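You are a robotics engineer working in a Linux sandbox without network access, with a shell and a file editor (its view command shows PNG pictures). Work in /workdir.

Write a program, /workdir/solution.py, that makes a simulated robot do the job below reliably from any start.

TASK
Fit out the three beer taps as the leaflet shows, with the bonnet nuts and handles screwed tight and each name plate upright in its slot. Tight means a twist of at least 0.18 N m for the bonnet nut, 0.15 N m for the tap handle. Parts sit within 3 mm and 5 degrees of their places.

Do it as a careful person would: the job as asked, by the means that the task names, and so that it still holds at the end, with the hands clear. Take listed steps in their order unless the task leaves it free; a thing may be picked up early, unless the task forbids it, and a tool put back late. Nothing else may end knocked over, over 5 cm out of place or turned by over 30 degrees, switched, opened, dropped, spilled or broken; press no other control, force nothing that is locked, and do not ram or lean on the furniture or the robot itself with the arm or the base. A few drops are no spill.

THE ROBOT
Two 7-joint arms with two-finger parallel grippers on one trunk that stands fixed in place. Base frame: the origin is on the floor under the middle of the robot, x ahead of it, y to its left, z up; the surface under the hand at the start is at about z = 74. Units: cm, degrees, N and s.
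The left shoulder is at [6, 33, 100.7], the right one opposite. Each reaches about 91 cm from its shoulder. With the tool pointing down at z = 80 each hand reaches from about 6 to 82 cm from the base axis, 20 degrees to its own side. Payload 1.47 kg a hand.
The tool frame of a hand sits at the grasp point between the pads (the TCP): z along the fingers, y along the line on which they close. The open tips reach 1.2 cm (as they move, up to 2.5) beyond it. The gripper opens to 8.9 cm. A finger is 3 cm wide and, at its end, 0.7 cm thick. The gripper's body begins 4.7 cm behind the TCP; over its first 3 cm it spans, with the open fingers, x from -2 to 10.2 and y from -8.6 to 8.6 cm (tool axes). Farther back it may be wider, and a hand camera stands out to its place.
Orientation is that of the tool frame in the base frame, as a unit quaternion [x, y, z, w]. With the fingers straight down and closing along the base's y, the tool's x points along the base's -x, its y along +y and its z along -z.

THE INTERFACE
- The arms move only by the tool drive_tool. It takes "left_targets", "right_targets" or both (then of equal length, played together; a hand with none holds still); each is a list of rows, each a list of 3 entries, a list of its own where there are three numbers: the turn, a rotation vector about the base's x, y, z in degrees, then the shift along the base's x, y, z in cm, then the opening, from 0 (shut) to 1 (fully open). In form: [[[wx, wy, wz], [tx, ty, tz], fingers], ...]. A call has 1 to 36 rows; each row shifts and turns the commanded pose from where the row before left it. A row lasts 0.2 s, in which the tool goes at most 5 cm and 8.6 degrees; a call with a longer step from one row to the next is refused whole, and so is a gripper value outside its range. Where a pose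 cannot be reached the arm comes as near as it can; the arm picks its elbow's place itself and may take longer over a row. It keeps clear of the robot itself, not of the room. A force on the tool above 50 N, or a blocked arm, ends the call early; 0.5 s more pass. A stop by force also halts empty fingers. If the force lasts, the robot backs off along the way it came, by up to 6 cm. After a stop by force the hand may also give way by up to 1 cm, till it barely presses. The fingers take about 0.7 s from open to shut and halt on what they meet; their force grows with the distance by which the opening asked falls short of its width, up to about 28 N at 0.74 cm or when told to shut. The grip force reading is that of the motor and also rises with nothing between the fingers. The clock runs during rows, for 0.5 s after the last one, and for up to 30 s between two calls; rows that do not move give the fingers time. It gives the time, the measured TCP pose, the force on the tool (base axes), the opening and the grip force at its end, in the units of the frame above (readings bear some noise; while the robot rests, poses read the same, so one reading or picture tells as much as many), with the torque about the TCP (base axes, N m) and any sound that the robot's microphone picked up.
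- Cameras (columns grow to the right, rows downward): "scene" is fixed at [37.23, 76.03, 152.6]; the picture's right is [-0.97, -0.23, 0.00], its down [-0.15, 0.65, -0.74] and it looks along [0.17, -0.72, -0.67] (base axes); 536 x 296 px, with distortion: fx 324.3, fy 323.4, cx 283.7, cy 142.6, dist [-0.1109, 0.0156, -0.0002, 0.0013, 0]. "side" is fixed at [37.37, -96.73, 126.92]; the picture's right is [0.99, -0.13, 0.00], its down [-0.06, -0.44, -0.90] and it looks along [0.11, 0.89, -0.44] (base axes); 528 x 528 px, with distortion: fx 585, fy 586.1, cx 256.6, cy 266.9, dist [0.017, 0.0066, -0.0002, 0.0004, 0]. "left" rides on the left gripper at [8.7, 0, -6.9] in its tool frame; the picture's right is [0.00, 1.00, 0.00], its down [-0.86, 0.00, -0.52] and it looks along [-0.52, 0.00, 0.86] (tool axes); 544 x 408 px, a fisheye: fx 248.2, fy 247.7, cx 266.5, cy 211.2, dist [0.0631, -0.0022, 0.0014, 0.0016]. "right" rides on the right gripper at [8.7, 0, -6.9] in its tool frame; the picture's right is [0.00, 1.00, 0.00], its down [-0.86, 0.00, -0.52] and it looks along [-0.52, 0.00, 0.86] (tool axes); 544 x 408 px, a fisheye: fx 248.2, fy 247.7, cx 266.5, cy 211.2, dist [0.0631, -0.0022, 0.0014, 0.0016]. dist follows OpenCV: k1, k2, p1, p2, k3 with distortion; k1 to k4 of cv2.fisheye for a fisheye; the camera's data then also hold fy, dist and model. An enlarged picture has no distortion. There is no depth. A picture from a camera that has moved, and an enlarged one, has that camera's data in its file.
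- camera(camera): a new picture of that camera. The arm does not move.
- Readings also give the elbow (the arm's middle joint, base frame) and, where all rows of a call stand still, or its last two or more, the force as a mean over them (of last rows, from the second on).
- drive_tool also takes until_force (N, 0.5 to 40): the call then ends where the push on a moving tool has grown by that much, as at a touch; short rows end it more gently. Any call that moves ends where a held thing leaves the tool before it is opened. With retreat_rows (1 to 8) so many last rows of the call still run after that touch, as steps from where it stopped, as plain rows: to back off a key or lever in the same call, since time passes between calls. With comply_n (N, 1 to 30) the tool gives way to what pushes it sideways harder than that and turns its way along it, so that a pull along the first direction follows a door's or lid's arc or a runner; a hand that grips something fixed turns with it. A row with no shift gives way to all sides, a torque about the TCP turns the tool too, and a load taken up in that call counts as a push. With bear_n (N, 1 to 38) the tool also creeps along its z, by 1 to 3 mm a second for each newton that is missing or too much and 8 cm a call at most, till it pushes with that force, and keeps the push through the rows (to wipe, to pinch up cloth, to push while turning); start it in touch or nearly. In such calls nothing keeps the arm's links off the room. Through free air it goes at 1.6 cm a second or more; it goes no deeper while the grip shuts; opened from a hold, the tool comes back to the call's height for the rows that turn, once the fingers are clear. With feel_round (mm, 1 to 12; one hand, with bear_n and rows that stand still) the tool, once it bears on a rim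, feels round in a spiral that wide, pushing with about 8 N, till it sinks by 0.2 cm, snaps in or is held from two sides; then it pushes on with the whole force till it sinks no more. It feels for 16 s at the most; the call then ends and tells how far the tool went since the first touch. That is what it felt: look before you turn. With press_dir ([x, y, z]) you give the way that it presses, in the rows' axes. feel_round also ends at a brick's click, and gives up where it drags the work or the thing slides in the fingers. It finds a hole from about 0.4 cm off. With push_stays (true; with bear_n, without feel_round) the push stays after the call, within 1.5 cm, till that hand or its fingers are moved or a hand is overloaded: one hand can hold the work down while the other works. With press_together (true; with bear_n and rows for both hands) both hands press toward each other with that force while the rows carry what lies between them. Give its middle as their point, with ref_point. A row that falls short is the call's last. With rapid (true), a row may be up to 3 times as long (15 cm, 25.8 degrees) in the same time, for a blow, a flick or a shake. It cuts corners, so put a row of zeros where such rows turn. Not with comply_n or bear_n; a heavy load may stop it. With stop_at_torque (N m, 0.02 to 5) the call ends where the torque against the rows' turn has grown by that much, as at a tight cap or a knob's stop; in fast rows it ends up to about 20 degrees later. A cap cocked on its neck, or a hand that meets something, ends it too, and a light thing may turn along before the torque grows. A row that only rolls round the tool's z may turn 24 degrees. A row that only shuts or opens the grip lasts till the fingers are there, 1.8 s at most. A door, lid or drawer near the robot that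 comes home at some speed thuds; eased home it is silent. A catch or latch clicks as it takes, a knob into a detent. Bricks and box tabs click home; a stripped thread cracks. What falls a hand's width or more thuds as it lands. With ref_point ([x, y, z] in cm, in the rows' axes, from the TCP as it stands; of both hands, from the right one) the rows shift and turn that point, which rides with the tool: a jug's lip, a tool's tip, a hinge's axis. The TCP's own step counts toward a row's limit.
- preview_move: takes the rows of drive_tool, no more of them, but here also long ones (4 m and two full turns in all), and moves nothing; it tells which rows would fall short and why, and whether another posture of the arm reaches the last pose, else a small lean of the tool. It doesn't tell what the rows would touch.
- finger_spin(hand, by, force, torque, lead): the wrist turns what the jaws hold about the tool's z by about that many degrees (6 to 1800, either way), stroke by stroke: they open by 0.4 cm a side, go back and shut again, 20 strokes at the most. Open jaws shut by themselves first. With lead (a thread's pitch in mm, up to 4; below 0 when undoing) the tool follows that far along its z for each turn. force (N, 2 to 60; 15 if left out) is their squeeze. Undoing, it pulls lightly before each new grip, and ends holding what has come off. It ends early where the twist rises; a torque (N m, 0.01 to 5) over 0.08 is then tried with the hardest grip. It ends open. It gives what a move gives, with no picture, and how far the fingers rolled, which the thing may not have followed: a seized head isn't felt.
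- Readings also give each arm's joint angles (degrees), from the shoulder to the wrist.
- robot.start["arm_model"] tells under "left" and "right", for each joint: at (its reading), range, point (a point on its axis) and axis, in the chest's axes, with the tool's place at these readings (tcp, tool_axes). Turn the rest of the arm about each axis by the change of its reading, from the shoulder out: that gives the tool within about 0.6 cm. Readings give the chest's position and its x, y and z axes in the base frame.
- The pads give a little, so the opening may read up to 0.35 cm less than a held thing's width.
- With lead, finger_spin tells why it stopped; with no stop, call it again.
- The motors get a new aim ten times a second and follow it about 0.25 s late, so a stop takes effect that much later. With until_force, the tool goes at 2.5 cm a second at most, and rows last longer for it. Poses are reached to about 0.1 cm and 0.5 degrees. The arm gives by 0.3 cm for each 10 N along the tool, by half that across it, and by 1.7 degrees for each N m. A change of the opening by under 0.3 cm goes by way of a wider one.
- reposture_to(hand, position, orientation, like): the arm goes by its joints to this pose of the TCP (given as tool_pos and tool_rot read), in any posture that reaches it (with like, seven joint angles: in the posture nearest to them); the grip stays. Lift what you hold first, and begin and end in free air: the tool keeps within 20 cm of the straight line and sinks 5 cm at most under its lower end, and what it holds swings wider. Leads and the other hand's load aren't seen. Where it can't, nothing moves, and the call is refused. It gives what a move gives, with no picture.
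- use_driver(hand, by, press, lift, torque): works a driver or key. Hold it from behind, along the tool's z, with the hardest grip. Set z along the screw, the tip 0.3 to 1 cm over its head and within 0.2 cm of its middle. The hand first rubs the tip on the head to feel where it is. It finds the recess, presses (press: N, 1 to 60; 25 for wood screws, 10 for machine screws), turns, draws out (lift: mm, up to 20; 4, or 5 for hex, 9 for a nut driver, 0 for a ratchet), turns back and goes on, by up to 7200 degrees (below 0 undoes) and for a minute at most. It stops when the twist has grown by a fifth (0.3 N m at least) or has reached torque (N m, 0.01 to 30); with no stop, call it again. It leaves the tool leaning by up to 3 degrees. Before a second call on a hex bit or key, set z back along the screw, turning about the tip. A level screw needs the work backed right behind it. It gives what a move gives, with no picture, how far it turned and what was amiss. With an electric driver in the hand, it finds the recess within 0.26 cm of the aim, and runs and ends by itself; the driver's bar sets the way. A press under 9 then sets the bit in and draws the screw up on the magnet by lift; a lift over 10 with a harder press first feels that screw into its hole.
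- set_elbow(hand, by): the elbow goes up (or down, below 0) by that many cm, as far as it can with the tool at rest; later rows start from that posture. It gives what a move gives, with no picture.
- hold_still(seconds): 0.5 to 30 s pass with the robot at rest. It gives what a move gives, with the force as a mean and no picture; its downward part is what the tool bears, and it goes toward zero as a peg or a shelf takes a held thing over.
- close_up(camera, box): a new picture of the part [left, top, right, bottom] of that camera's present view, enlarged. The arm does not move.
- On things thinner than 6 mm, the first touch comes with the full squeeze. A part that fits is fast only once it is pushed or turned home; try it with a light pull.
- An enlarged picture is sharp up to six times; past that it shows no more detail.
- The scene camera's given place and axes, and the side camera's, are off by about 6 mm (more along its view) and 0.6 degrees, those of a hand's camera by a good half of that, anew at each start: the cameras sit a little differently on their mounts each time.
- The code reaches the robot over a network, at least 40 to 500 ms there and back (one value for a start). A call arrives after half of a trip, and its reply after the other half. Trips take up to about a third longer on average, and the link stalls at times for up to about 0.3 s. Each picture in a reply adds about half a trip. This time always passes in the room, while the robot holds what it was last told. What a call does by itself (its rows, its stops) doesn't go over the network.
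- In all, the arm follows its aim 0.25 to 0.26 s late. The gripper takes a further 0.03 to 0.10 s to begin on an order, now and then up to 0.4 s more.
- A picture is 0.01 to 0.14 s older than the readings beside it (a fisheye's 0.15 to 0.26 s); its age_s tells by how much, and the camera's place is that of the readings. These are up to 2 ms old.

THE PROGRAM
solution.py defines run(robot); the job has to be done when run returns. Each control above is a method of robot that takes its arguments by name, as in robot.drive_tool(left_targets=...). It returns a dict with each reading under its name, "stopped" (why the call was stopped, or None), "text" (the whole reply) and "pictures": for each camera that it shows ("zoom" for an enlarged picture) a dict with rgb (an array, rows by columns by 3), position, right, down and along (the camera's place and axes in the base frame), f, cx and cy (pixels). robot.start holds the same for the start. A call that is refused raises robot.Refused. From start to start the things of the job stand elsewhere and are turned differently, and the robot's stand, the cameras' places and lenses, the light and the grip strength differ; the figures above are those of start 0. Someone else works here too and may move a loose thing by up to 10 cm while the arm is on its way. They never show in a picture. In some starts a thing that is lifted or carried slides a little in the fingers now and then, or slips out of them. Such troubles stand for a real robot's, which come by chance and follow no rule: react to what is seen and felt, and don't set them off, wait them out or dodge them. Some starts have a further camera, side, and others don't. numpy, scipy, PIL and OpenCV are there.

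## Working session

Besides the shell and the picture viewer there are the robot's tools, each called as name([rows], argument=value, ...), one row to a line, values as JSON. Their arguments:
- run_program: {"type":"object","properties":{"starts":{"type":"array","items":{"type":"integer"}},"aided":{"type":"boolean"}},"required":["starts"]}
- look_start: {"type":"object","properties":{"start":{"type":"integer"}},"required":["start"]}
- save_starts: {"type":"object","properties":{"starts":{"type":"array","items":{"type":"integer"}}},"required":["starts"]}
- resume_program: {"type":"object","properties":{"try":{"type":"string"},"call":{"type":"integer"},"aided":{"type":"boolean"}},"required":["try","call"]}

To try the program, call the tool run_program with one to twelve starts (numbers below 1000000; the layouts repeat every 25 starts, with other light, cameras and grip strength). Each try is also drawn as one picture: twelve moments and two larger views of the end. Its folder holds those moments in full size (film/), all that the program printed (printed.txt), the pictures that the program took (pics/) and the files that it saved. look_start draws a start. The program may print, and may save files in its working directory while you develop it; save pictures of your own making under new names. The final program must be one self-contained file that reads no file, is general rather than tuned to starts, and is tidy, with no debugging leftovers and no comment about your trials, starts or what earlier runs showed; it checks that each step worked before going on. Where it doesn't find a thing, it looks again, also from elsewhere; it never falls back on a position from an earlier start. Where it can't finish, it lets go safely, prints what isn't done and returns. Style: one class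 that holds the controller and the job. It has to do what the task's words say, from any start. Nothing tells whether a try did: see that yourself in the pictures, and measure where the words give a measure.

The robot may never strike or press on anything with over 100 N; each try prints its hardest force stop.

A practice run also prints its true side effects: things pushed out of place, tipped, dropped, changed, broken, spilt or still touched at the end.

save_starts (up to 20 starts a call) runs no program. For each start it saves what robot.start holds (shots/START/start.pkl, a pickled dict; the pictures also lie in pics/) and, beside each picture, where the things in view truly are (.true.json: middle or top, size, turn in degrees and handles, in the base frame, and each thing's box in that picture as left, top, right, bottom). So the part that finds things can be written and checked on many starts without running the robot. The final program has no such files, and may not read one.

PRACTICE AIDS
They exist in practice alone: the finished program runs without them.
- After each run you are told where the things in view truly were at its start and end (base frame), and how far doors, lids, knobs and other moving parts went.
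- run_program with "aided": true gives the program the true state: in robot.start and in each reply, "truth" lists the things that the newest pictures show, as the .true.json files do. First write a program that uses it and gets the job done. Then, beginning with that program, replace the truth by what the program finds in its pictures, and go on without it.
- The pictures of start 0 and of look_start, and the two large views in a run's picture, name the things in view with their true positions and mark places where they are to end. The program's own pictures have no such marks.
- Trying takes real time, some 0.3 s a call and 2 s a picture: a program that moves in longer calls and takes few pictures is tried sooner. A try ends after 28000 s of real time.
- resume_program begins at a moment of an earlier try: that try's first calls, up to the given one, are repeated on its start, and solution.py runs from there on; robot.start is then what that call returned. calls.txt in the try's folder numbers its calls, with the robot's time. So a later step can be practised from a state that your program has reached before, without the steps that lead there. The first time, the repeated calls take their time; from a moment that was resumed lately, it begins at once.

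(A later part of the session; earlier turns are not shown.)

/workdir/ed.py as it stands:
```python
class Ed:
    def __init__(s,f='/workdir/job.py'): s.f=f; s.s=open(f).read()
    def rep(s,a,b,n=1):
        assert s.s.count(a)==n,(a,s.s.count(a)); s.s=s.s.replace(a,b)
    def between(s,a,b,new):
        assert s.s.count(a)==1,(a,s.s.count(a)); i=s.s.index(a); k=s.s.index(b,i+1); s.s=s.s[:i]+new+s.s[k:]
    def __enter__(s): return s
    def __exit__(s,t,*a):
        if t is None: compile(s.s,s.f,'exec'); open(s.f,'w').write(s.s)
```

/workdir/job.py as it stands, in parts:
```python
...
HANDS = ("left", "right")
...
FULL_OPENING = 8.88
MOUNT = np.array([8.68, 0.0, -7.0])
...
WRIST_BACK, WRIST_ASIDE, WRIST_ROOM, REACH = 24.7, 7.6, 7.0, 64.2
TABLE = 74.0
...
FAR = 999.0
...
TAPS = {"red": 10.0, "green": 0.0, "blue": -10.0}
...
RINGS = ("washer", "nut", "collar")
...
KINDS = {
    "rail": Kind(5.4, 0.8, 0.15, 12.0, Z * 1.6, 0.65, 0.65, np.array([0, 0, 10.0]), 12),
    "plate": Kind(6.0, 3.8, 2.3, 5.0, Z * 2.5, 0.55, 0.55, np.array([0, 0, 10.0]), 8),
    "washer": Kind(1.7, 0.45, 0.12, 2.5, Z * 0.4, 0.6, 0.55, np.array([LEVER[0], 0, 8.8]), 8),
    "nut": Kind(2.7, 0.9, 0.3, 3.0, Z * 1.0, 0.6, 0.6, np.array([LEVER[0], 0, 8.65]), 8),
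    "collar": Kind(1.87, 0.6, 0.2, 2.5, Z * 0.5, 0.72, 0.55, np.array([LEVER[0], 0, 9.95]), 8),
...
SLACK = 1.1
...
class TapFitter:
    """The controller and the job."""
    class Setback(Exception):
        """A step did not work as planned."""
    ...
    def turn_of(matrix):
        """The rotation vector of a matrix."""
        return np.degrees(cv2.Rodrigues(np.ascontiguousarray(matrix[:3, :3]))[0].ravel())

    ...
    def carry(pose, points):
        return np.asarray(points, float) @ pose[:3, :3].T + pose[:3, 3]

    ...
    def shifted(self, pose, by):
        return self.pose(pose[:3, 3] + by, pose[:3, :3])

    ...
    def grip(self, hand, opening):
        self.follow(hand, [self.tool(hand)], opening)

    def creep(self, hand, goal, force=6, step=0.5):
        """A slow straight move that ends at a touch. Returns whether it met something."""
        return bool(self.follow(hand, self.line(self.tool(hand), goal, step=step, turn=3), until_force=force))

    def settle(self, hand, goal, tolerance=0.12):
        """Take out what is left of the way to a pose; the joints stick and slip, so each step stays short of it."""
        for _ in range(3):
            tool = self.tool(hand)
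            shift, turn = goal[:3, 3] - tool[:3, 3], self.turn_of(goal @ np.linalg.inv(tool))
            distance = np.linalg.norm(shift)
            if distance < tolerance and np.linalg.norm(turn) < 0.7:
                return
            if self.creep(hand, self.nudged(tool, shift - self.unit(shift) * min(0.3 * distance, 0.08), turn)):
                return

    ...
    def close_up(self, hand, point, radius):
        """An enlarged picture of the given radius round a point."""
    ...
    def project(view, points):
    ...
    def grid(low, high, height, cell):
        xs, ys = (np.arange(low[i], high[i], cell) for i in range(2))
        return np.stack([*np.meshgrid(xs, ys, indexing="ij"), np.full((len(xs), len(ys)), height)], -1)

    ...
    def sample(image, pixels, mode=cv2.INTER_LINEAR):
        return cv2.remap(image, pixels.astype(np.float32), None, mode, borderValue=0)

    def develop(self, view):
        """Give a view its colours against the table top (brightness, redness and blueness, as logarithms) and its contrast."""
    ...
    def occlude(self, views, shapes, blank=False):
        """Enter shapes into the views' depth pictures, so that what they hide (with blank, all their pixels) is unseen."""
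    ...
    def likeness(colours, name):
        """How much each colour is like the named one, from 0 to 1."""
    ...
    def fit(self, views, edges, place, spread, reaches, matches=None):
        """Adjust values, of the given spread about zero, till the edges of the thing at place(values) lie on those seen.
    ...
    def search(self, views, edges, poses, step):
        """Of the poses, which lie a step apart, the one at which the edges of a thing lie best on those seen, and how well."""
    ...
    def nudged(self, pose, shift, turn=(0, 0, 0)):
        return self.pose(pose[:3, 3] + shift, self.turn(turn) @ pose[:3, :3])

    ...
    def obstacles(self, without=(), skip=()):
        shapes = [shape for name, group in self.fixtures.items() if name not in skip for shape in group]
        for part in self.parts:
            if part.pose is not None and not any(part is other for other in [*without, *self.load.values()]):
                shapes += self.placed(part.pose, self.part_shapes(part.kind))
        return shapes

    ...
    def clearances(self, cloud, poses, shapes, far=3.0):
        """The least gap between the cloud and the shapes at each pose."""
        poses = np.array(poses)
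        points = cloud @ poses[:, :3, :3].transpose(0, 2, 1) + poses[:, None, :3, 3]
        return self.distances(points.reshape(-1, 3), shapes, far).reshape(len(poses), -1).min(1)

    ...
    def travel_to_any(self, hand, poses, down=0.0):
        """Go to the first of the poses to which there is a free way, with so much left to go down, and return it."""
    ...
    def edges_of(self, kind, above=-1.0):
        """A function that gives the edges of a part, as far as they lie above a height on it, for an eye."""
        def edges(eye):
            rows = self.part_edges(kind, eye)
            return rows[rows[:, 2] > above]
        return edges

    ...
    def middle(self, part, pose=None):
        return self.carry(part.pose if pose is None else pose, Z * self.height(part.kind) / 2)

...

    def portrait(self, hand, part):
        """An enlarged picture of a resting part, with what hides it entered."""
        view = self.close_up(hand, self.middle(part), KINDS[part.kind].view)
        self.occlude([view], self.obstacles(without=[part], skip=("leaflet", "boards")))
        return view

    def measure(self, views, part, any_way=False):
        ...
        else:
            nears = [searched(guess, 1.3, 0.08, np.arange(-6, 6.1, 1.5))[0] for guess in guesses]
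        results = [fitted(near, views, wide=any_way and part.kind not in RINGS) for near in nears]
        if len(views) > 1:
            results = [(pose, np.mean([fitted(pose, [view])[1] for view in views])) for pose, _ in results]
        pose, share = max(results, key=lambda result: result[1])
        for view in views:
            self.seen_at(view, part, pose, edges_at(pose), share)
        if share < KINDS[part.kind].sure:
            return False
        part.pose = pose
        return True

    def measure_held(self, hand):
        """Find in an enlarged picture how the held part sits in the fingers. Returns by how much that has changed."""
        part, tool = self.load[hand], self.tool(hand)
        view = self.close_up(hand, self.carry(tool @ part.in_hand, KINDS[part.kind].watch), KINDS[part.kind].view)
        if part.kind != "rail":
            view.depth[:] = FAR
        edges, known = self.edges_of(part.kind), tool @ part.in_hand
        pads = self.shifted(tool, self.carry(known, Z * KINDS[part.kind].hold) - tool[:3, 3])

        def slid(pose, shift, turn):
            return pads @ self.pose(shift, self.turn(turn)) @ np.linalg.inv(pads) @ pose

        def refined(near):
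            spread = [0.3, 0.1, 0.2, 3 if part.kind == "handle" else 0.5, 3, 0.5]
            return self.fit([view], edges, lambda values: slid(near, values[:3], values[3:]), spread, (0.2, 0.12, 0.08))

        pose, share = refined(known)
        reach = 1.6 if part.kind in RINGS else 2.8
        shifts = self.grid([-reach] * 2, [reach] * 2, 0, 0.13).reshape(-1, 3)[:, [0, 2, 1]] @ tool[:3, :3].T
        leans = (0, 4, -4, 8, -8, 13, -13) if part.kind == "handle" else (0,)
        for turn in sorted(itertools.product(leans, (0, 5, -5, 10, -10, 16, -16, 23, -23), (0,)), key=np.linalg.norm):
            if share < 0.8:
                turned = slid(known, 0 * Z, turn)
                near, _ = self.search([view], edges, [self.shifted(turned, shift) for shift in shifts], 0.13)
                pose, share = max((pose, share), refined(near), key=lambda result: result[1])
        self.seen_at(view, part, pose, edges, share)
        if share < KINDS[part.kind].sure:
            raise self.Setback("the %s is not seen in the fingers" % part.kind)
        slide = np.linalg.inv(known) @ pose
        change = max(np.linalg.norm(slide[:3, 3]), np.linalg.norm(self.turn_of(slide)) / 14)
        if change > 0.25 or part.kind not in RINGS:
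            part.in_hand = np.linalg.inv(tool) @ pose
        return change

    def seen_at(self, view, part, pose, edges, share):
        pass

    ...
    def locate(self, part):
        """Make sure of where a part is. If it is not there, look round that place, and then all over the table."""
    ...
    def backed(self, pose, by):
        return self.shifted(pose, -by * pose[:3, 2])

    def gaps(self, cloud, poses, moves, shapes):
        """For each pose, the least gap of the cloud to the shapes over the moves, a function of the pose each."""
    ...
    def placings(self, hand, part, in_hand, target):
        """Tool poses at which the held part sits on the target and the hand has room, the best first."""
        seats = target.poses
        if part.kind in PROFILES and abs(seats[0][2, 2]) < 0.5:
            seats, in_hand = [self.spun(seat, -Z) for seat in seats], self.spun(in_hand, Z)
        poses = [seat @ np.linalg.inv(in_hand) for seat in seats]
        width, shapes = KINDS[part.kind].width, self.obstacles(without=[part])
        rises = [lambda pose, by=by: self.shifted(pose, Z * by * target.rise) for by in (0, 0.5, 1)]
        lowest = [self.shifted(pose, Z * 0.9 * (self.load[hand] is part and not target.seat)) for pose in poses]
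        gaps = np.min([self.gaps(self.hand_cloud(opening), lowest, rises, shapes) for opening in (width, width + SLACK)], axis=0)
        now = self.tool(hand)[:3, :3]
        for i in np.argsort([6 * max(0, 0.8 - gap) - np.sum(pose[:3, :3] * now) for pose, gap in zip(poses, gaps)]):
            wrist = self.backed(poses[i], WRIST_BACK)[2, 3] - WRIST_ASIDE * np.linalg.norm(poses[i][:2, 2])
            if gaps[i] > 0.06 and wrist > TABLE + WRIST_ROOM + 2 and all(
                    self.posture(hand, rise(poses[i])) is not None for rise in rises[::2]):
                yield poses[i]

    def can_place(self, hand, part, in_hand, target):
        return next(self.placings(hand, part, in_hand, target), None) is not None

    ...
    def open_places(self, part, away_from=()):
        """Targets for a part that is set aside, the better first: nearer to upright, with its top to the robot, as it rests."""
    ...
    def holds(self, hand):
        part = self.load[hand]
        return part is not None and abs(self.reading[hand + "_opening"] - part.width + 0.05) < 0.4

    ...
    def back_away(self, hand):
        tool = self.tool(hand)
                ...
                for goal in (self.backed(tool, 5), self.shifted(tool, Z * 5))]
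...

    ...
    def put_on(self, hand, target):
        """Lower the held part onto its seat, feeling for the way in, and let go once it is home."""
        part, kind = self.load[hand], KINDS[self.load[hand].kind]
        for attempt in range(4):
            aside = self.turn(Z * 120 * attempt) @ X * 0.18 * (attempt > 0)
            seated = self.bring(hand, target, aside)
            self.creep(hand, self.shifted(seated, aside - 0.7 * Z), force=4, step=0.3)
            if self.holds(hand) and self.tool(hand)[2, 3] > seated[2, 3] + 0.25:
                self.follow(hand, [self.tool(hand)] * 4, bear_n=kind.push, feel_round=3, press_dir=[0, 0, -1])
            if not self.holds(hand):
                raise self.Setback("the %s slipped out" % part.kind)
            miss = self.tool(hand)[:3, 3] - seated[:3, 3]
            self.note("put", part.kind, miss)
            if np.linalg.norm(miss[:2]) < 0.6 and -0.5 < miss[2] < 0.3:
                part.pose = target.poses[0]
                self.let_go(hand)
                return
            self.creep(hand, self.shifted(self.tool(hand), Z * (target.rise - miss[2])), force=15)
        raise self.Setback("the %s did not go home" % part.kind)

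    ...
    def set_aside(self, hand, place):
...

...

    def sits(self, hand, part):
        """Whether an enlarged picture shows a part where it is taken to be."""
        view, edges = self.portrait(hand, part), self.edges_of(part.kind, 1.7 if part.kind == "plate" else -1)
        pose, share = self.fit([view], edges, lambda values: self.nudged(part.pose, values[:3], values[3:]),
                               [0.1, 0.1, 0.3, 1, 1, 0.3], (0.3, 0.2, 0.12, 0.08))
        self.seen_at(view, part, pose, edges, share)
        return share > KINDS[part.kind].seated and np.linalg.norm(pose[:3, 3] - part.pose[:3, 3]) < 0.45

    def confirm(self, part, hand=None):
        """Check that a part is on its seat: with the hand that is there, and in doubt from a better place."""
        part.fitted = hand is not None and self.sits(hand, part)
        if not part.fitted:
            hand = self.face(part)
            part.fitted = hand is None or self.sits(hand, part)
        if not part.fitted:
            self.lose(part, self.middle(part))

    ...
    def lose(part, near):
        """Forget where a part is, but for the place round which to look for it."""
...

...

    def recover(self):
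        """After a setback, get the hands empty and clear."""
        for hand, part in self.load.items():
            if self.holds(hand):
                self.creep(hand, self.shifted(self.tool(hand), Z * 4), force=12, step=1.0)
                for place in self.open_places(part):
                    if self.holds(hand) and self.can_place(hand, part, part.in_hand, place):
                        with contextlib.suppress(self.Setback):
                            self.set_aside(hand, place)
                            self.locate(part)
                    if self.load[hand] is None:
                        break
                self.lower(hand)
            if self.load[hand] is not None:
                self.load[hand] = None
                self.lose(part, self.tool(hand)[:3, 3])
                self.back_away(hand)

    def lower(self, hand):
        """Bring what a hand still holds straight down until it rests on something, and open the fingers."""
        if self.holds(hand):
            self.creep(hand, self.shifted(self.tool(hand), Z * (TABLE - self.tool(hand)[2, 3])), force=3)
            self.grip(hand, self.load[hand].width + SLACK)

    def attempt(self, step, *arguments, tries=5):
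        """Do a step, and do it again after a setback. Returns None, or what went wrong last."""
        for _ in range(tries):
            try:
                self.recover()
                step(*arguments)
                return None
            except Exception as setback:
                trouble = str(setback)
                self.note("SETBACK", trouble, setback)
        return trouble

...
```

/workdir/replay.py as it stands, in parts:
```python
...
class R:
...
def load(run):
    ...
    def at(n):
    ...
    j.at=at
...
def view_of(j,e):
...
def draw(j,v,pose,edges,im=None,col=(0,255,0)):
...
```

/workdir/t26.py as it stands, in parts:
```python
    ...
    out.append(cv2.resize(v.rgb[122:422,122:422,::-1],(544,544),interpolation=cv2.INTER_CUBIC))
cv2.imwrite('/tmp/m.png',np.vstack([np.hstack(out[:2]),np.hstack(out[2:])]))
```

```bash
cd /workdir && cp job.py job_v7.py && python3 - <<'E'
from ed import Ed
with Ed() as e:
    e.rep('''    def portrait(self, hand, part):''','''    def colour_samples(self, part):
        """Points within a part, in groups, each with the colour that it has there. Bare steel and oak are too changeable."""
        def rings(radius, heights):
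            return np.array([self.turn(Z * angle) @ [radius, 0, height] for height in heights for angle in range(0, 360, 20)])

        if part.kind == "plate":
            return [(part.colour, self.grid((-2.6, 1.9), (2.7, 5.1), 0, 0.4).reshape(-1, 3)[:, [2, 0, 1]])]
        if part.kind == "handle":
            return [(part.colour, rings(0.8, range(3, 9))), ("brass", rings(0.75, (0.25, 0.7, 1.2)))]
        return [(part.colour, rings(0.72, (0.15, 0.4, 0.65)))] * (part.kind in ("washer", "collar"))

    def has_colours(self, view, pose, samples):
        """Whether a view shows the colours of a thing at a pose, wherever it shows enough of it to tell."""
        for name, points in samples:
            points = self.carry(pose, points)[None]
            pixels = self.project(view, points)
            seen = self.seen(view, points, pixels)
            if seen.mean() > 0.3 and self.likeness(self.sample(view.colours, pixels)[seen], name).mean() < 0.18:
                return False
        return True

    def portrait(self, hand, part):''')
    e.rep('''        view = self.close_up(hand, self.middle(part), KINDS[part.kind].view)
        self.occlude([view], self.obstacles(without=[part], skip=("leaflet", "boards")))''','''        view = self.develop(self.close_up(hand, self.middle(part), KINDS[part.kind].view))
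        self.occlude([view], self.obstacles(without=[part], skip=("leaflet", "boards")))''')
    e.rep('''        if share < KINDS[part.kind].sure:
            return False
        part.pose = pose''','''        if share < KINDS[part.kind].sure or not any(self.has_colours(view, pose, self.colour_samples(part)[:1]) for view in views):
            return False
        part.pose = pose''')
    e.between('''    def measure_held(self, hand):''','''        self.seen_at(view, part, pose, edges, share)
        if share < KINDS[part.kind].sure:
            raise''','''    def measure_held(self, hand):
        """Find in an enlarged picture how the held part sits in the fingers. Returns by how much that has changed."""
        part, tool = self.load[hand], self.tool(hand)
        view = self.develop(self.close_up(hand, self.carry(tool @ part.in_hand, KINDS[part.kind].watch), KINDS[part.kind].view))
        if part.kind != "rail":
            view.depth[:] = FAR
        self.occlude([view], self.obstacles(skip=tuple(self.fixtures)))
        edges, samples, known = self.edges_of(part.kind), self.colour_samples(part), tool @ part.in_hand
        pads = self.shifted(tool, self.carry(known, Z * KINDS[part.kind].hold) - tool[:3, 3])

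        def slid(pose, shift, turn):
            return pads @ self.pose(shift, self.turn(turn)) @ np.linalg.inv(pads) @ pose

        def refined(near):
            """The best pose near one, the share of its edges borne out, and its worth, which a long slide lessens."""
            spread = [0.3, 0.1, 0.2, 3 if part.kind == "handle" else 0.5, 3, 0.5]
            pose, share = self.fit([view], edges, lambda values: slid(near, values[:3], values[3:]), spread, (0.2, 0.12, 0.08))
            share *= self.has_colours(view, pose, samples)
            slide = np.linalg.inv(pads) @ pose @ np.linalg.inv(known) @ pads
            return pose, share, share - np.linalg.norm(slide[:3, 3]) / 30 - np.linalg.norm(self.turn_of(slide)) / 250

        pose, share, worth = refined(known)
        reach = 1.6 if part.kind in RINGS else 2.8
        shifts = self.grid([-reach] * 2, [reach] * 2, 0, 0.13).reshape(-1, 3)[:, [0, 2, 1]] @ tool[:3, :3].T
        leans = (0, 4, -4, 8, -8, 13, -13) if part.kind == "handle" else (0,)
        for turn in sorted(itertools.product(leans, (0, 5, -5, 10, -10, 16, -16, 23, -23), (0,)), key=np.linalg.norm):
            if share < (0.9 if part.kind == "handle" else 0.8):
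                turned = slid(known, 0 * Z, turn)
                near, _ = self.search([view], edges, [self.shifted(turned, shift) for shift in shifts], 0.13)
                pose, share, worth = max((pose, share, worth), refined(near), key=lambda result: result[2])
''')
    # placings: clear line of sight, limited lean
    e.rep('''        now = self.tool(hand)[:3, :3]
        for i in np.argsort([6 * max(0, 0.8 - gap) - np.sum(pose[:3, :3] * now) for pose, gap in zip(poses, gaps)]):
            wrist = self.backed(poses[i], WRIST_BACK)[2, 3] - WRIST_ASIDE * np.linalg.norm(poses[i][:2, 2])
            if gaps[i] > 0.06 and wrist > TABLE + WRIST_ROOM + 2 and all(''','''        sights = self.clearances(np.linspace(MOUNT, in_hand[:3, 3], 16)[:-4], [rises[-1](pose) for pose in poses], shapes)
        turns = np.sum(np.array(poses)[:, :3, :3] * self.tool(hand)[:3, :3], axis=(1, 2))
        for i in np.argsort(6 * np.maximum(0, 0.8 - gaps) + 5 * (sights < 1.2) - turns):
            wrist = self.backed(poses[i], WRIST_BACK)[2, 3] - WRIST_ASIDE * np.linalg.norm(poses[i][:2, 2])
            if gaps[i] > 0.06 and poses[i][2, 2] < -0.15 and wrist > TABLE + WRIST_ROOM + 2 and all(''')
    e.rep('''        for _ in range(3):
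            poses = (self.shifted(pose, Z * target.rise) for pose in self.placings(hand, part, part.in_hand, target))
            above = self.travel_to_any(hand, poses, down=target.rise) @ part.in_hand
            if self.measure_held(hand) < 0.35:
                break
''','''        for tolerance in (0.35, 0.35, 0.8, 0.8):
            poses = (self.shifted(pose, Z * target.rise) for pose in self.placings(hand, part, part.in_hand, target))
            above = self.travel_to_any(hand, poses, down=target.rise) @ part.in_hand
            if self.measure_held(hand) < tolerance:
                break
        else:
            raise self.Setback("the %s does not stay put in the fingers" % part.kind)
''')
    e.rep('''            self.creep(hand, self.shifted(seated, aside - 0.7 * Z), force=4, step=0.3)
''','''            if "blocked" in (self.creep(hand, self.shifted(seated, aside - 0.7 * Z), force=4, step=0.3) or ""):
                raise self.Setback("the %s arm was blocked" % hand)
''')
    e.between('''    def sits(self, hand, part):''','''    def confirm(self''','''    def sits(self, hand, part):
        """Whether an enlarged picture shows a part where it is taken to be; a plate may lean a little in its slot."""
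        view, edges = self.portrait(hand, part), self.edges_of(part.kind, 1.7 if part.kind == "plate" else -1)
        fits = [self.fit([view], edges, lambda values: self.nudged(part.pose, values[:3], values[3:] + Y * lean),
                         [0.1, 0.1, 0.3, 1, 1, 0.3], (0.3, 0.2, 0.12, 0.08)) for lean in (0, 3, -3) if not lean or part.kind == "plate"]
        pose, share = max(fits, key=lambda result: result[1])
        self.seen_at(view, part, pose, edges, share)
        return (share > KINDS[part.kind].seated and np.linalg.norm(pose[:3, 3] - part.pose[:3, 3]) < 0.45
                and self.has_colours(view, pose, self.colour_samples(part)[:1]))

''')
    e.between('''    def recover(self):''','''    def attempt(self''','''    def recover(self):
        """After a setback, get the hands empty and clear."""
        for hand, part in self.load.items():
            for place in self.open_places(part) if self.eased(hand) else []:
                if self.can_place(hand, part, part.in_hand, place):
                    with contextlib.suppress(self.Setback):
                        self.set_aside(hand, place)
                        self.locate(part)
                    if not self.eased(hand):
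                        break
            if self.is_laden(hand):
                self.creep(hand, self.shifted(self.tool(hand), Z * (TABLE - self.tool(hand)[2, 3])), force=3)
                self.grip(hand, min(FULL_OPENING, self.reading[hand + "_opening"] + SLACK))
            if self.load[hand] is not None:
                self.load[hand] = None
                self.lose(part, self.tool(hand)[:3, 3])
                self.back_away(hand)

    def is_laden(self, hand):
        """Whether the part that a hand took still keeps its fingers apart, in whatever way."""
        return self.load[hand] is not None and self.reading[hand + "_opening"] > 0.25

    def eased(self, hand):
        """Raise a laden hand off whatever it may press on. Returns whether it holds its part as it should."""
        if self.is_laden(hand):
            self.creep(hand, self.shifted(self.tool(hand), Z * 4), force=12, step=1.0)
        return self.holds(hand)

''')
E
sed -n '/    def follow/,/    def roll/p' job.py; grep -n "self.lower" job.py
cat > t40.py <<'E'
# in-hand search under made-up slides, on logged pictures
from replay import *
import importlib,sys
mod=importlib.import_module(sys.argv[1]); kind=sys.argv[2]; N=int(sys.argv[3])
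rng=np.random.default_rng(1); res=[]
for run in sorted(glob.glob('runs/035_*')):
    j,L=load(run); j.__class__=mod.TapFitter
    es=[e for e in L if e.get('kind')==kind and e['held']]
    first=None
    for e in es[-N:] if not run.endswith('110') else es[-7:]:
        j.at(e['n']); j.reading=e['reading']; tool=j.tool(e['hand']); true=np.linalg.inv(tool)@e['pose']
        hard=run.endswith('110') and e['n']>600
        if hard:
            if first is None: first=np.linalg.inv(tool)@e['old']
            true=first
            if e['n']>620: continue
        v=j.develop(view_of(j,e))
        ps=[p for p in j.parts if p.kind==kind and not p.fitted]
        p=max(ps,key=lambda p:TapFitter.has_colours(j,v,tool@true,TapFitter.colour_samples(j,p)[:1]))
        j.close_up=lambda *a:view_of(j,e); j.load={h:p if h==e['hand'] else None for h in HANDS}
        for trial in range(4 if hard else 2):
            pads=j.pose(j.carry(true,Z*KINDS[kind].hold)); s=rng.uniform(-1,1,3)*[1,0,1]*(1.0 if kind=='handle' else .5)*(trial>0); t=rng.uniform(-1,1,3)*[3*(kind=='handle'),12,0]*(trial>0)
            p.in_hand=pads@j.pose(s,j.turn(t))@np.linalg.inv(pads)@true; t0=time.time()
            try: j.measure_held(e['hand']); err=np.linalg.norm((tool@p.in_hand-tool@true)[:2,3])
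            except j.Setback: err=9
            res.append((err,run[-3:],e['n'],trial,time.time()-t0))
er=np.array([r[0] for r in res]); print(sys.argv[1:],len(er),np.percentile(er,[50,75,90]),'time',np.percentile([r[4] for r in res],[50,90,100]),[(round(float(r[0]),1),*r[1:4]) for r in res if r[0]>.4])
E
(timeout 550 python3 t40.py job_v7 handle 3 > /tmp/o1.txt 2>&1 &); timeout 550 python3 t40.py job handle 3; cat /tmp/o1.txt
```

```text
    def follow(self, hand, poses, opening=None, **options):
        """Drive from where the tool stands through the poses, one row each. Returns why the arm stopped, or None."""
        if opening is not None:
            self.opening[hand] = opening
        fingers = float(self.opening[hand] / FULL_OPENING)
        rows = [[self.turn_of(pose[:3, :3] @ last[:3, :3].T).tolist(), (pose[:3, 3] - last[:3, 3]).tolist(), fingers]
                for last, pose in zip([self.tool(hand), *poses], poses)]
        for first in range(0, len(rows), 36):
            stopped = self.call("drive_tool", **{hand + "_targets": rows[first:first + 36]}, **options)["stopped"]
            if stopped:
                return stopped
        return None

    def grip(self, hand, opening):
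        self.follow(hand, [self.tool(hand)], opening)

    def creep(self, hand, goal, force=6, step=0.5):
        """A slow straight move that ends at a touch. Returns whether it met something."""
        return bool(self.follow(hand, self.line(self.tool(hand), goal, step=step, turn=3), until_force=force))

    def settle(self, hand, goal, tolerance=0.12):
        """Take out what is left of the way to a pose; the joints stick and slip, so each step stays short of it."""
        for _ in range(3):
            tool = self.tool(hand)
            shift, turn = goal[:3, 3] - tool[:3, 3], self.turn_of(goal @ np.linalg.inv(tool))
            distance = np.linalg.norm(shift)
            if distance < tolerance and np.linalg.norm(turn) < 0.7:
                return
            if self.creep(hand, self.nudged(tool, shift - self.unit(shift) * min(0.3 * distance, 0.08), turn)):
                return

    def roll(self, hand, degrees, step=23.0, **options):
['job', 'handle', '3'] 80 [0.01 0.86 9.  ] time [0.11 3.38 5.05] [(9.0, '100', 563, 1), (9.0, '102', 422, 1), (0.9, '102', 461, 1), (9.0, '104', 422, 1), (9.0, '104', 508, 1), (1.6, '105', 621, 1), (0.9, '108', 511, 1), (0.5, '109', 547, 0), (1.0, '109', 547, 1), (0.5, '109', 551, 1), (9.0, '110', 568, 1), (1.1, '110', 613, 1), (1.8, '110', 613, 2), (1.3, '110', 617, 2), (9.0, '111', 452, 1), (1.3, '111', 493, 1), (9.0, '120', 446, 1), (9.0, '120', 489, 1), (9.0, '120', 530, 1), (9.0, '121', 390, 1), (9.0, '121', 434, 1), (2.4, '123', 821, 1), (0.7, '123', 863, 1), (0.9, '123', 906, 1)]
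['job_v7', 'handle', '3'] 80 [0.01 0.9  2.53] time [0.07 3.47 4.78] [(9.0, '100', 563, 1), (2.4, '102', 422, 1), (1.7, '102', 461, 1), (1.2, '104', 422, 1), (9.0, '104', 508, 1), (3.4, '105', 579, 1), (2.0, '108', 511, 1), (1.0, '109', 547, 1), (1.9, '110', 613, 0), (1.2, '110', 613, 2), (1.1, '110', 613, 3), (2.2, '110', 617, 2), (9.0, '111', 452, 1), (1.3, '111', 493, 1), (3.3, '120', 489, 1), (9.0, '120', 530, 1), (9.0, '121', 390, 1), (9.0, '121', 434, 1), (2.4, '123', 821, 1), (1.4, '123', 863, 1), (0.9, '123', 906, 1)]
```

```bash
cd /workdir && python3 - <<'E'
from ed import Ed
with Ed() as e:
    e.rep('''            if "blocked" in (self.creep(hand, self.shifted(seated, aside - 0.7 * Z), force=4, step=0.3) or ""):
''','''            if self.creep(hand, self.shifted(seated, aside - 0.7 * Z), force=4, step=0.3) and "blocked" in self.reading["stopped"]:
''')
E
sed -n '/    def call/,/    def follow/p' job.py; cat > /tmp/a.py <<'E'
import sys; sys.path.insert(0,'/workdir')
from replay import *
ims=[]
for r,n in (('100',563),('102',422),('104',508),('120',489),('121',390),('123',821)):
    j,L=load('runs/035_start'+r); j.at(n); e=[e for e in L if e['n']==n][0]; v=j.develop(view_of(j,e))
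    b=np.max([j.likeness(v.colours,c) for c in TAPS],axis=0); f=j.likeness(v.colours,'brass')
    a=cv2.resize(draw(j,v,e['pose'],j.edges_of('handle')),(300,300)); m=cv2.resize((np.dstack([b,f,f])*255).astype(np.uint8),(300,300)); ims.append(np.vstack([a,m])); print(v.rgb.shape,(np.linalg.inv(v.tool)@e['pose'])[:3,2:].T.ravel())
cv2.imwrite('/tmp/m.png',np.hstack(ims))
E
python3 /tmp/a.py
```

```text
    def call(self, name, **arguments):
        try:
            reply = getattr(self.robot, name)(**arguments)
        except self.robot.Refused as refusal:
            raise self.Setback("%s was refused: %s" % (name, refusal)) from refusal
        if "left_tool_pos" in reply:
            self.reading = reply
        return reply

    def follow(self, hand, poses, opening=None, **options):
(544, 544, 3) [-0.    0.   -1.   -0.    0.06  8.53]
(544, 544, 3) [-0.02  0.01 -1.    0.1  -0.05  8.52]
(544, 544, 3) [-0.02  0.   -1.    0.14 -0.05  8.33]
(544, 544, 3) [-0.01  0.01 -1.    0.06 -0.04  8.43]
(544, 544, 3) [-0.01  0.01 -1.   -0.01 -0.03  8.46]
(544, 544, 3) [-0.01  0.   -1.    0.12  0.05  8.38]
```

View /tmp/m.png

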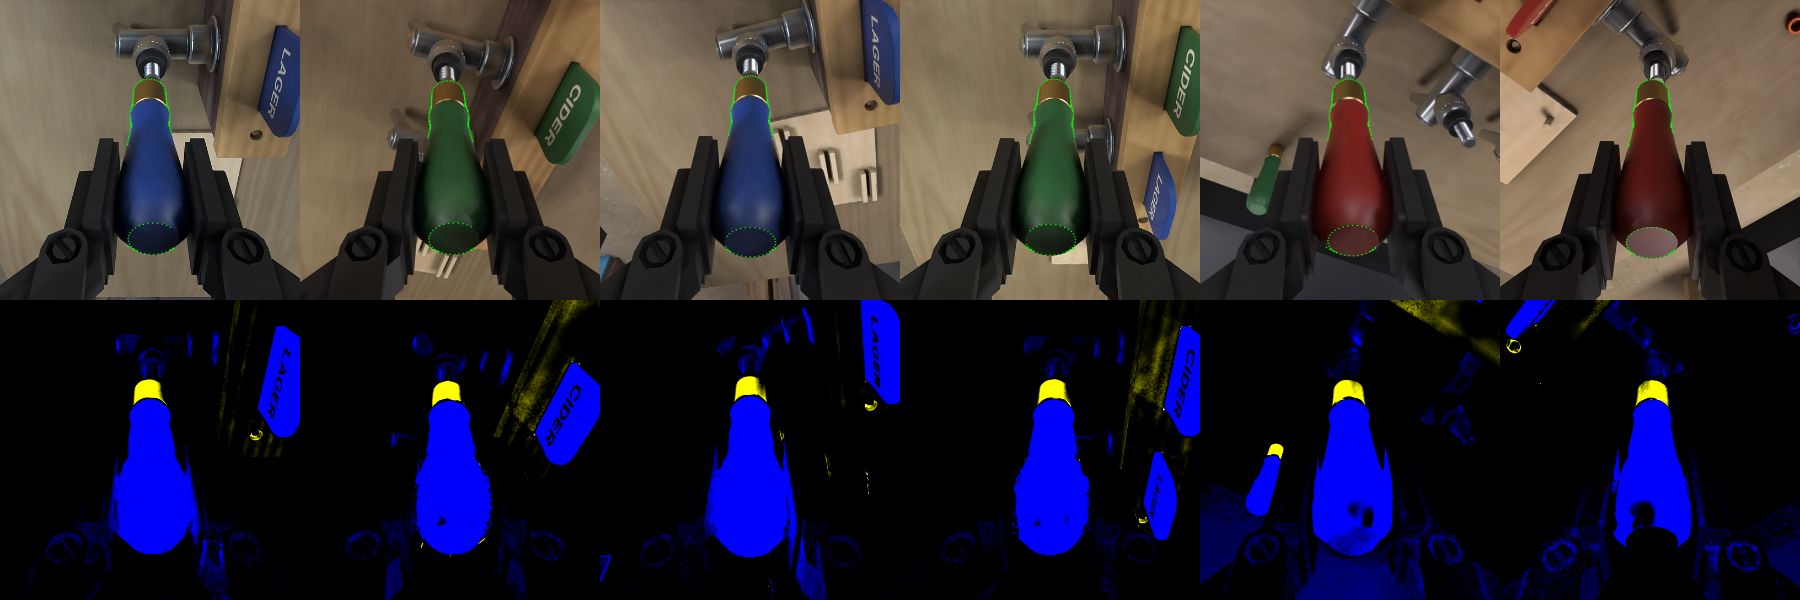

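```bash
cd /workdir && sed -i "s/(1.0 if kind=='handle' else .5)/(.5 if kind in RINGS else 1.0)/" t40.py && (for k in plate rail; do timeout 280 python3 t40.py job $k 2; done > /tmp/o1.txt 2>&1 &); for k in washer nut collar; do timeout 180 python3 t40.py job $k 2; done; sleep 10; cat /tmp/o1.txt
```

```text
['job', 'washer', '2'] 52 [0.01 0.12 0.21] time [0.03 0.06 0.07] [(0.6, '117', 245, 1)]
['job', 'nut', '2'] 52 [0.   0.01 0.01] time [0.03 0.06 0.11] []
['job', 'collar', '2'] 52 [0.   0.05 0.07] time [0.03 0.05 0.09] []
['job', 'plate', '2'] 50 [0.   0.   0.01] time [0.03 0.17 0.28] []
['job', 'rail', '2'] 24 [0.   0.   0.01] time [0.03 0.2  0.49] []
```

```bash
cd /workdir && python3 - <<'E'
from ed import Ed
with Ed() as e:
    e.between('''        pose, share, worth = refined(known)''','''        self.seen_at(view, part, pose, edges, share)
        if share < KINDS[part.kind].sure:
            raise''','''        def by_edges(turn):
            reach = 1.6 if part.kind in RINGS else 2.8
            shifts = self.grid([-reach] * 2, [reach] * 2, 0, 0.13).reshape(-1, 3)[:, [0, 2, 1]] @ tool[:3, :3].T
            turned = slid(known, 0 * Z, Y * turn)
            return self.search([view], edges, [self.shifted(turned, shift) for shift in shifts], 0.13)[0]

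        def by_colours(turn):
            masks = np.dstack([0.3 * self.likeness(view.colours, name) for name, _ in samples]).astype(np.float32)
            near = slid(known, 0 * Z, Y * turn)
            for size in (1.0, 0.6, 0.35, 0.2):
                slides = self.random.normal(size=(1500, 6)) * [1.0, 0, 1.0, 4, 9, 0] * size
                slides[len(slides) // 2] = 0
                poses = [slid(near, slide[:3], slide[3:]) for slide in slides]
                near, _ = self.search([SimpleNamespace(**{**vars(view), "contrasts": masks})], edges, poses, 0.6 * size)
            return near

        pose, share, worth = refined(known)
        searched, enough = (by_colours, 0.9) if part.kind == "handle" else (by_edges, 0.8)
        for turn in (0, 5, -5, 10, -10, 16, -16, 23, -23):
            if share < enough:
                pose, share, worth = max((pose, share, worth), refined(searched(turn)), key=lambda result: result[2])
''')
    e.rep('''            points = self.carry(pose, points)[None]
            pixels = self.project(view, points)
''','''            points = self.carry(pose, points[points[:, :2] @ self.carry(np.linalg.inv(pose), view.eye)[:2] >= 0])[None]
            pixels = self.project(view, points)
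''')
    e.rep('''"""Whether a view shows the colours of a thing at a pose, wherever it shows enough of it to tell."""''','''"""Whether the near side of a thing at a pose has its colours, wherever a view shows enough of it to tell."""''')
E
timeout 550 python3 t40.py job handle 3
```

```text
['job', 'handle', '3'] 80 [0.   0.01 0.21] time [0.3  0.44 1.84] [(0.5, '109', 547, 0), (0.5, '109', 547, 1), (0.4, '110', 613, 1)]
```

```bash
cd /workdir && sed "s/(.5 if kind in RINGS else 1.0)/1.7/; s/\[3\*(kind=='handle'),12,0\]/[8,22,0]/" t40.py > t41.py; sed "s/runs\/035_\*/runs\/0[23][0139]_*/; s/^    j,L=load(run)/    if not os.path.exists(run+'\/log.pkl') or not glob.glob(run+'\/ck*') or run[5:8] in ('020','021'): continue\n    j,L=load(run)/" t40.py > t42.py; (timeout 550 python3 t42.py job handle 9 > /tmp/o1.txt 2>&1 &); timeout 550 python3 t41.py job handle 6; tail -3 /tmp/o1.txt; grep -A8 "#547 " runs/035_start109/log.txt | grep -E "seen|put" | cut -c1-110
```

```text
    slices_having_nans = np.isnan(arr[-1, ...])
                                  ~~~^^^^^^^^^
IndexError: index -1 is out of bounds for axis 0 with size 0
#547 t1322.5 seen handle held 0.86 moved [-0.19 -0.42  2.43] [-14.81   1.42  -0.28] true None
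#549 t1326.3 seen handle held 0.76 moved [-0.23  0.74 -2.38] [15.14  1.81  0.63] true None
#551 t1331.0 seen handle held 0.74 moved [0.05 0.01 0.05] [-0.29 -0.32  0.06] true None
#554 t1357.2 put handle [ 0.13  0.   -0.29]Traceback (most recent call last):
  File "/workdir/t41.py", line 11, in <module>
    j.at(e['n']); j.reading=e['reading']; tool=j.tool(e['hand']); true=np.linalg.inv(tool)@e['pose']
    ~~~~^^^^^^^^
  File "/workdir/replay.py", line 11, in at
    f=[f for k,f in cks if k<=n][-1]; j.__dict__.update(pickle.load(open(f,'rb'))); j.hand_clouds={}
      ~~~~~~~~~~~~~~~~~~~~~~~~~~^^^^
IndexError: list index out of range
```

```bash
cd /workdir && sed -i 's/f=\[f for k,f in cks if k<=n\]\[-1\]/f=([cks[0][1]]+[f for k,f in cks if k<=n])[-1]/' replay.py && cat > /tmp/a.py <<'E'
import sys; sys.path.insert(0,'/workdir')
from replay import *
ims=[]
for r,ns in (('109',(547,549,551)),('110',(613,615,617))):
  j,L=load('runs/035_start'+r); first=None
  for n in ns:
    j.at(n); e=[e for e in L if e['n']==n][0]; v=j.develop(view_of(j,e)); first=np.linalg.inv(v.tool)@e['old'] if first is None else first
    p=[p for p in j.parts if p.kind=='handle' and p.colour=='blue'][0]; p.in_hand=first.copy()
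    j.close_up=lambda *a:view_of(j,e); j.load={h:p if h==e['hand'] else None for h in HANDS}; j.seen_at=lambda v,p,pose,ed,sh:print('share',sh)
    print(n,j.measure_held(e['hand']),(v.tool@p.in_hand-v.tool@first)[:3,3])
    v.depth[:]=FAR
    im=draw(j,v,v.tool@first,j.edges_of('handle'),col=(0,0,255)); ims.append(draw(j,v,v.tool@p.in_hand,j.edges_of('handle'),im)[:,130:400])
cv2.imwrite('/tmp/m.png',np.hstack(ims))
E
python3 /tmp/a.py; timeout 500 python3 t41.py job handle 6
```

```text
share 0.9819277108433735
547 0.6620617601474807 [-0.29  0.07  0.59]
share 0.963855421686747
549 0.7205507553389444 [-0.43  0.    0.58]
share 0.9759036144578314
551 0.7232660721611109 [-0.43  0.13  0.57]
share 1.0
613 0.18245405960736166 [0.02 0.16 0.08]
share 1.0
615 0.10985394545303515 [-0.01  0.06  0.09]
share 1.0
617 0.2152866703048421 [-0.15  0.15 -0.06]
['job', 'handle', '6'] 104 [0.   0.01 0.22] time [0.26 0.45 1.31] [(0.5, '109', 547, 0), (0.5, '109', 547, 1), (0.8, '110', 613, 1)]
```

View /tmp/m.png

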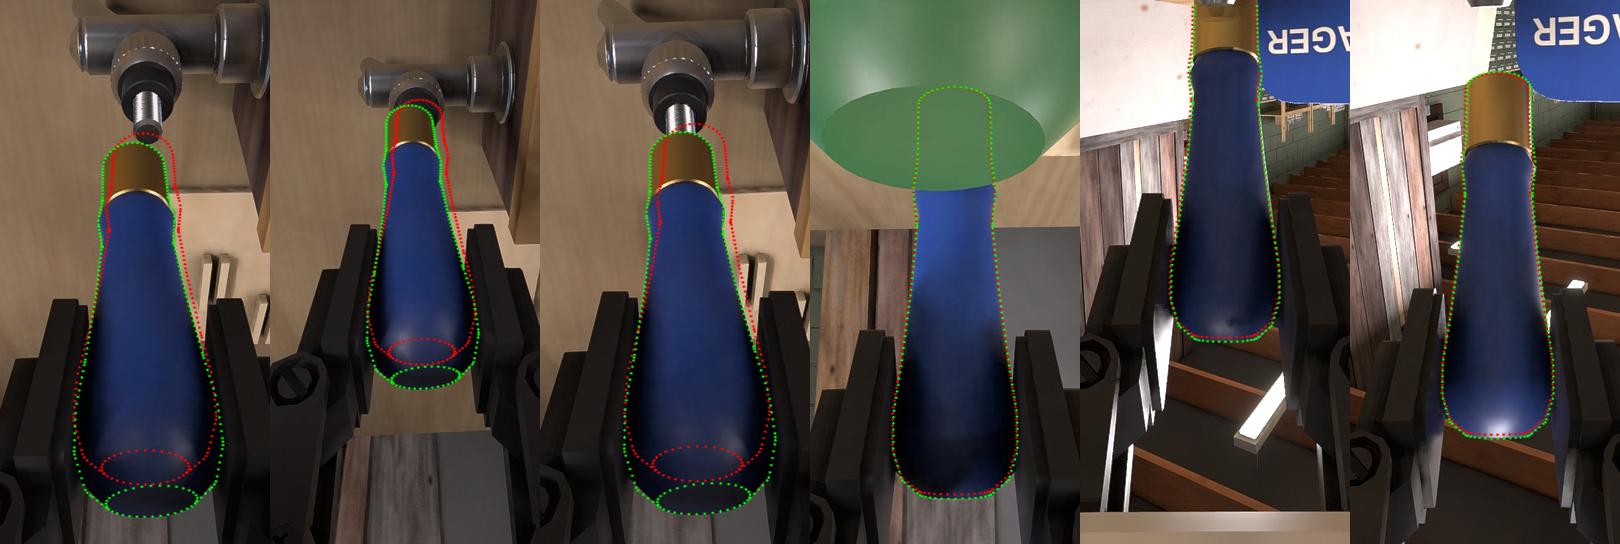

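```bash
cd /workdir && cat > col2.py <<'E'
from replay import *
import collections
G=collections.defaultdict(list)
for run in sorted(glob.glob('runs/035_*')+glob.glob('runs/022_*')+glob.glob('runs/023_*')+glob.glob('runs/031_*')):
    if not os.path.exists(run+'/log.pkl'): continue
    j,L=load(run); sh={int(m[0]):float(m[1]) for m in re.findall(r'#(\d+) t\S+ seen \w+ \w* ([\d.]+)',open(run+'/log.txt').read())}
    for e in L:
        k=e.get('kind')
        if k in (None,'rail','nut') or sh.get(e['n'],0)<KINDS[k].seated: continue
        j.at(e['n']); v=j.develop(view_of(j,e)); pose=e['pose']
        if e['held']: v.depth[:]=FAR
        else: j.occlude([v],j.fixtures['taps'])
        mode='held' if e['held'] else 'seat' if pose[2,3]>81 else 'loose'
        best=[]
        for col in {'washer':['orange'],'collar':['black']}.get(k,list(TAPS)):
            fs=[]
            for name,pts in j.colour_samples(SimpleNamespace(kind=k,colour=col))[:2 if e['held'] else 1]:
                pts=j.carry(pose,pts[pts[:,:2]@j.carry(np.linalg.inv(pose),v.eye)[:2]>=0])[None]; px=j.project(v,pts); s=j.seen(v,pts,px)
                fs.append(j.likeness(j.sample(v.colours,px)[s],name).mean() if s.mean()>.3 else 2)
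            best.append(min(fs))
        G[k,mode].append((round(float(max(best)),2),run[5:8]+run[14:],e['n'],sh[e['n']]))
for k,v in sorted(G.items()): print(k,len(v),'unseen',sum(x[0]==2 for x in v),sorted(v)[:5])
E
python3 col2.py
```

```text
Traceback (most recent call last):
  File "/workdir/col2.py", line 6, in <module>
    j,L=load(run); sh={int(m[0]):float(m[1]) for m in re.findall(r'#(\d+) t\S+ seen \w+ \w* ([\d.]+)',open(run+'/log.txt').read())}
        ~~~~^^^^^
  File "/workdir/replay.py", line 8, in load
    L=pickle.load(open(run+'/log.pkl','rb')); r=R(); r.start=L['start']; j=TapFitter(r)
                                                                           ~~~~~~~~~^^^
  File "/workdir/job.py", line 109, in __init__
    self.lens = {hand: robot.start["pictures"][hand] for hand in HANDS}
                       ~~~~~~~~~~~~~~~~~~~~~~~^^^^^^
KeyError: 'right'
```

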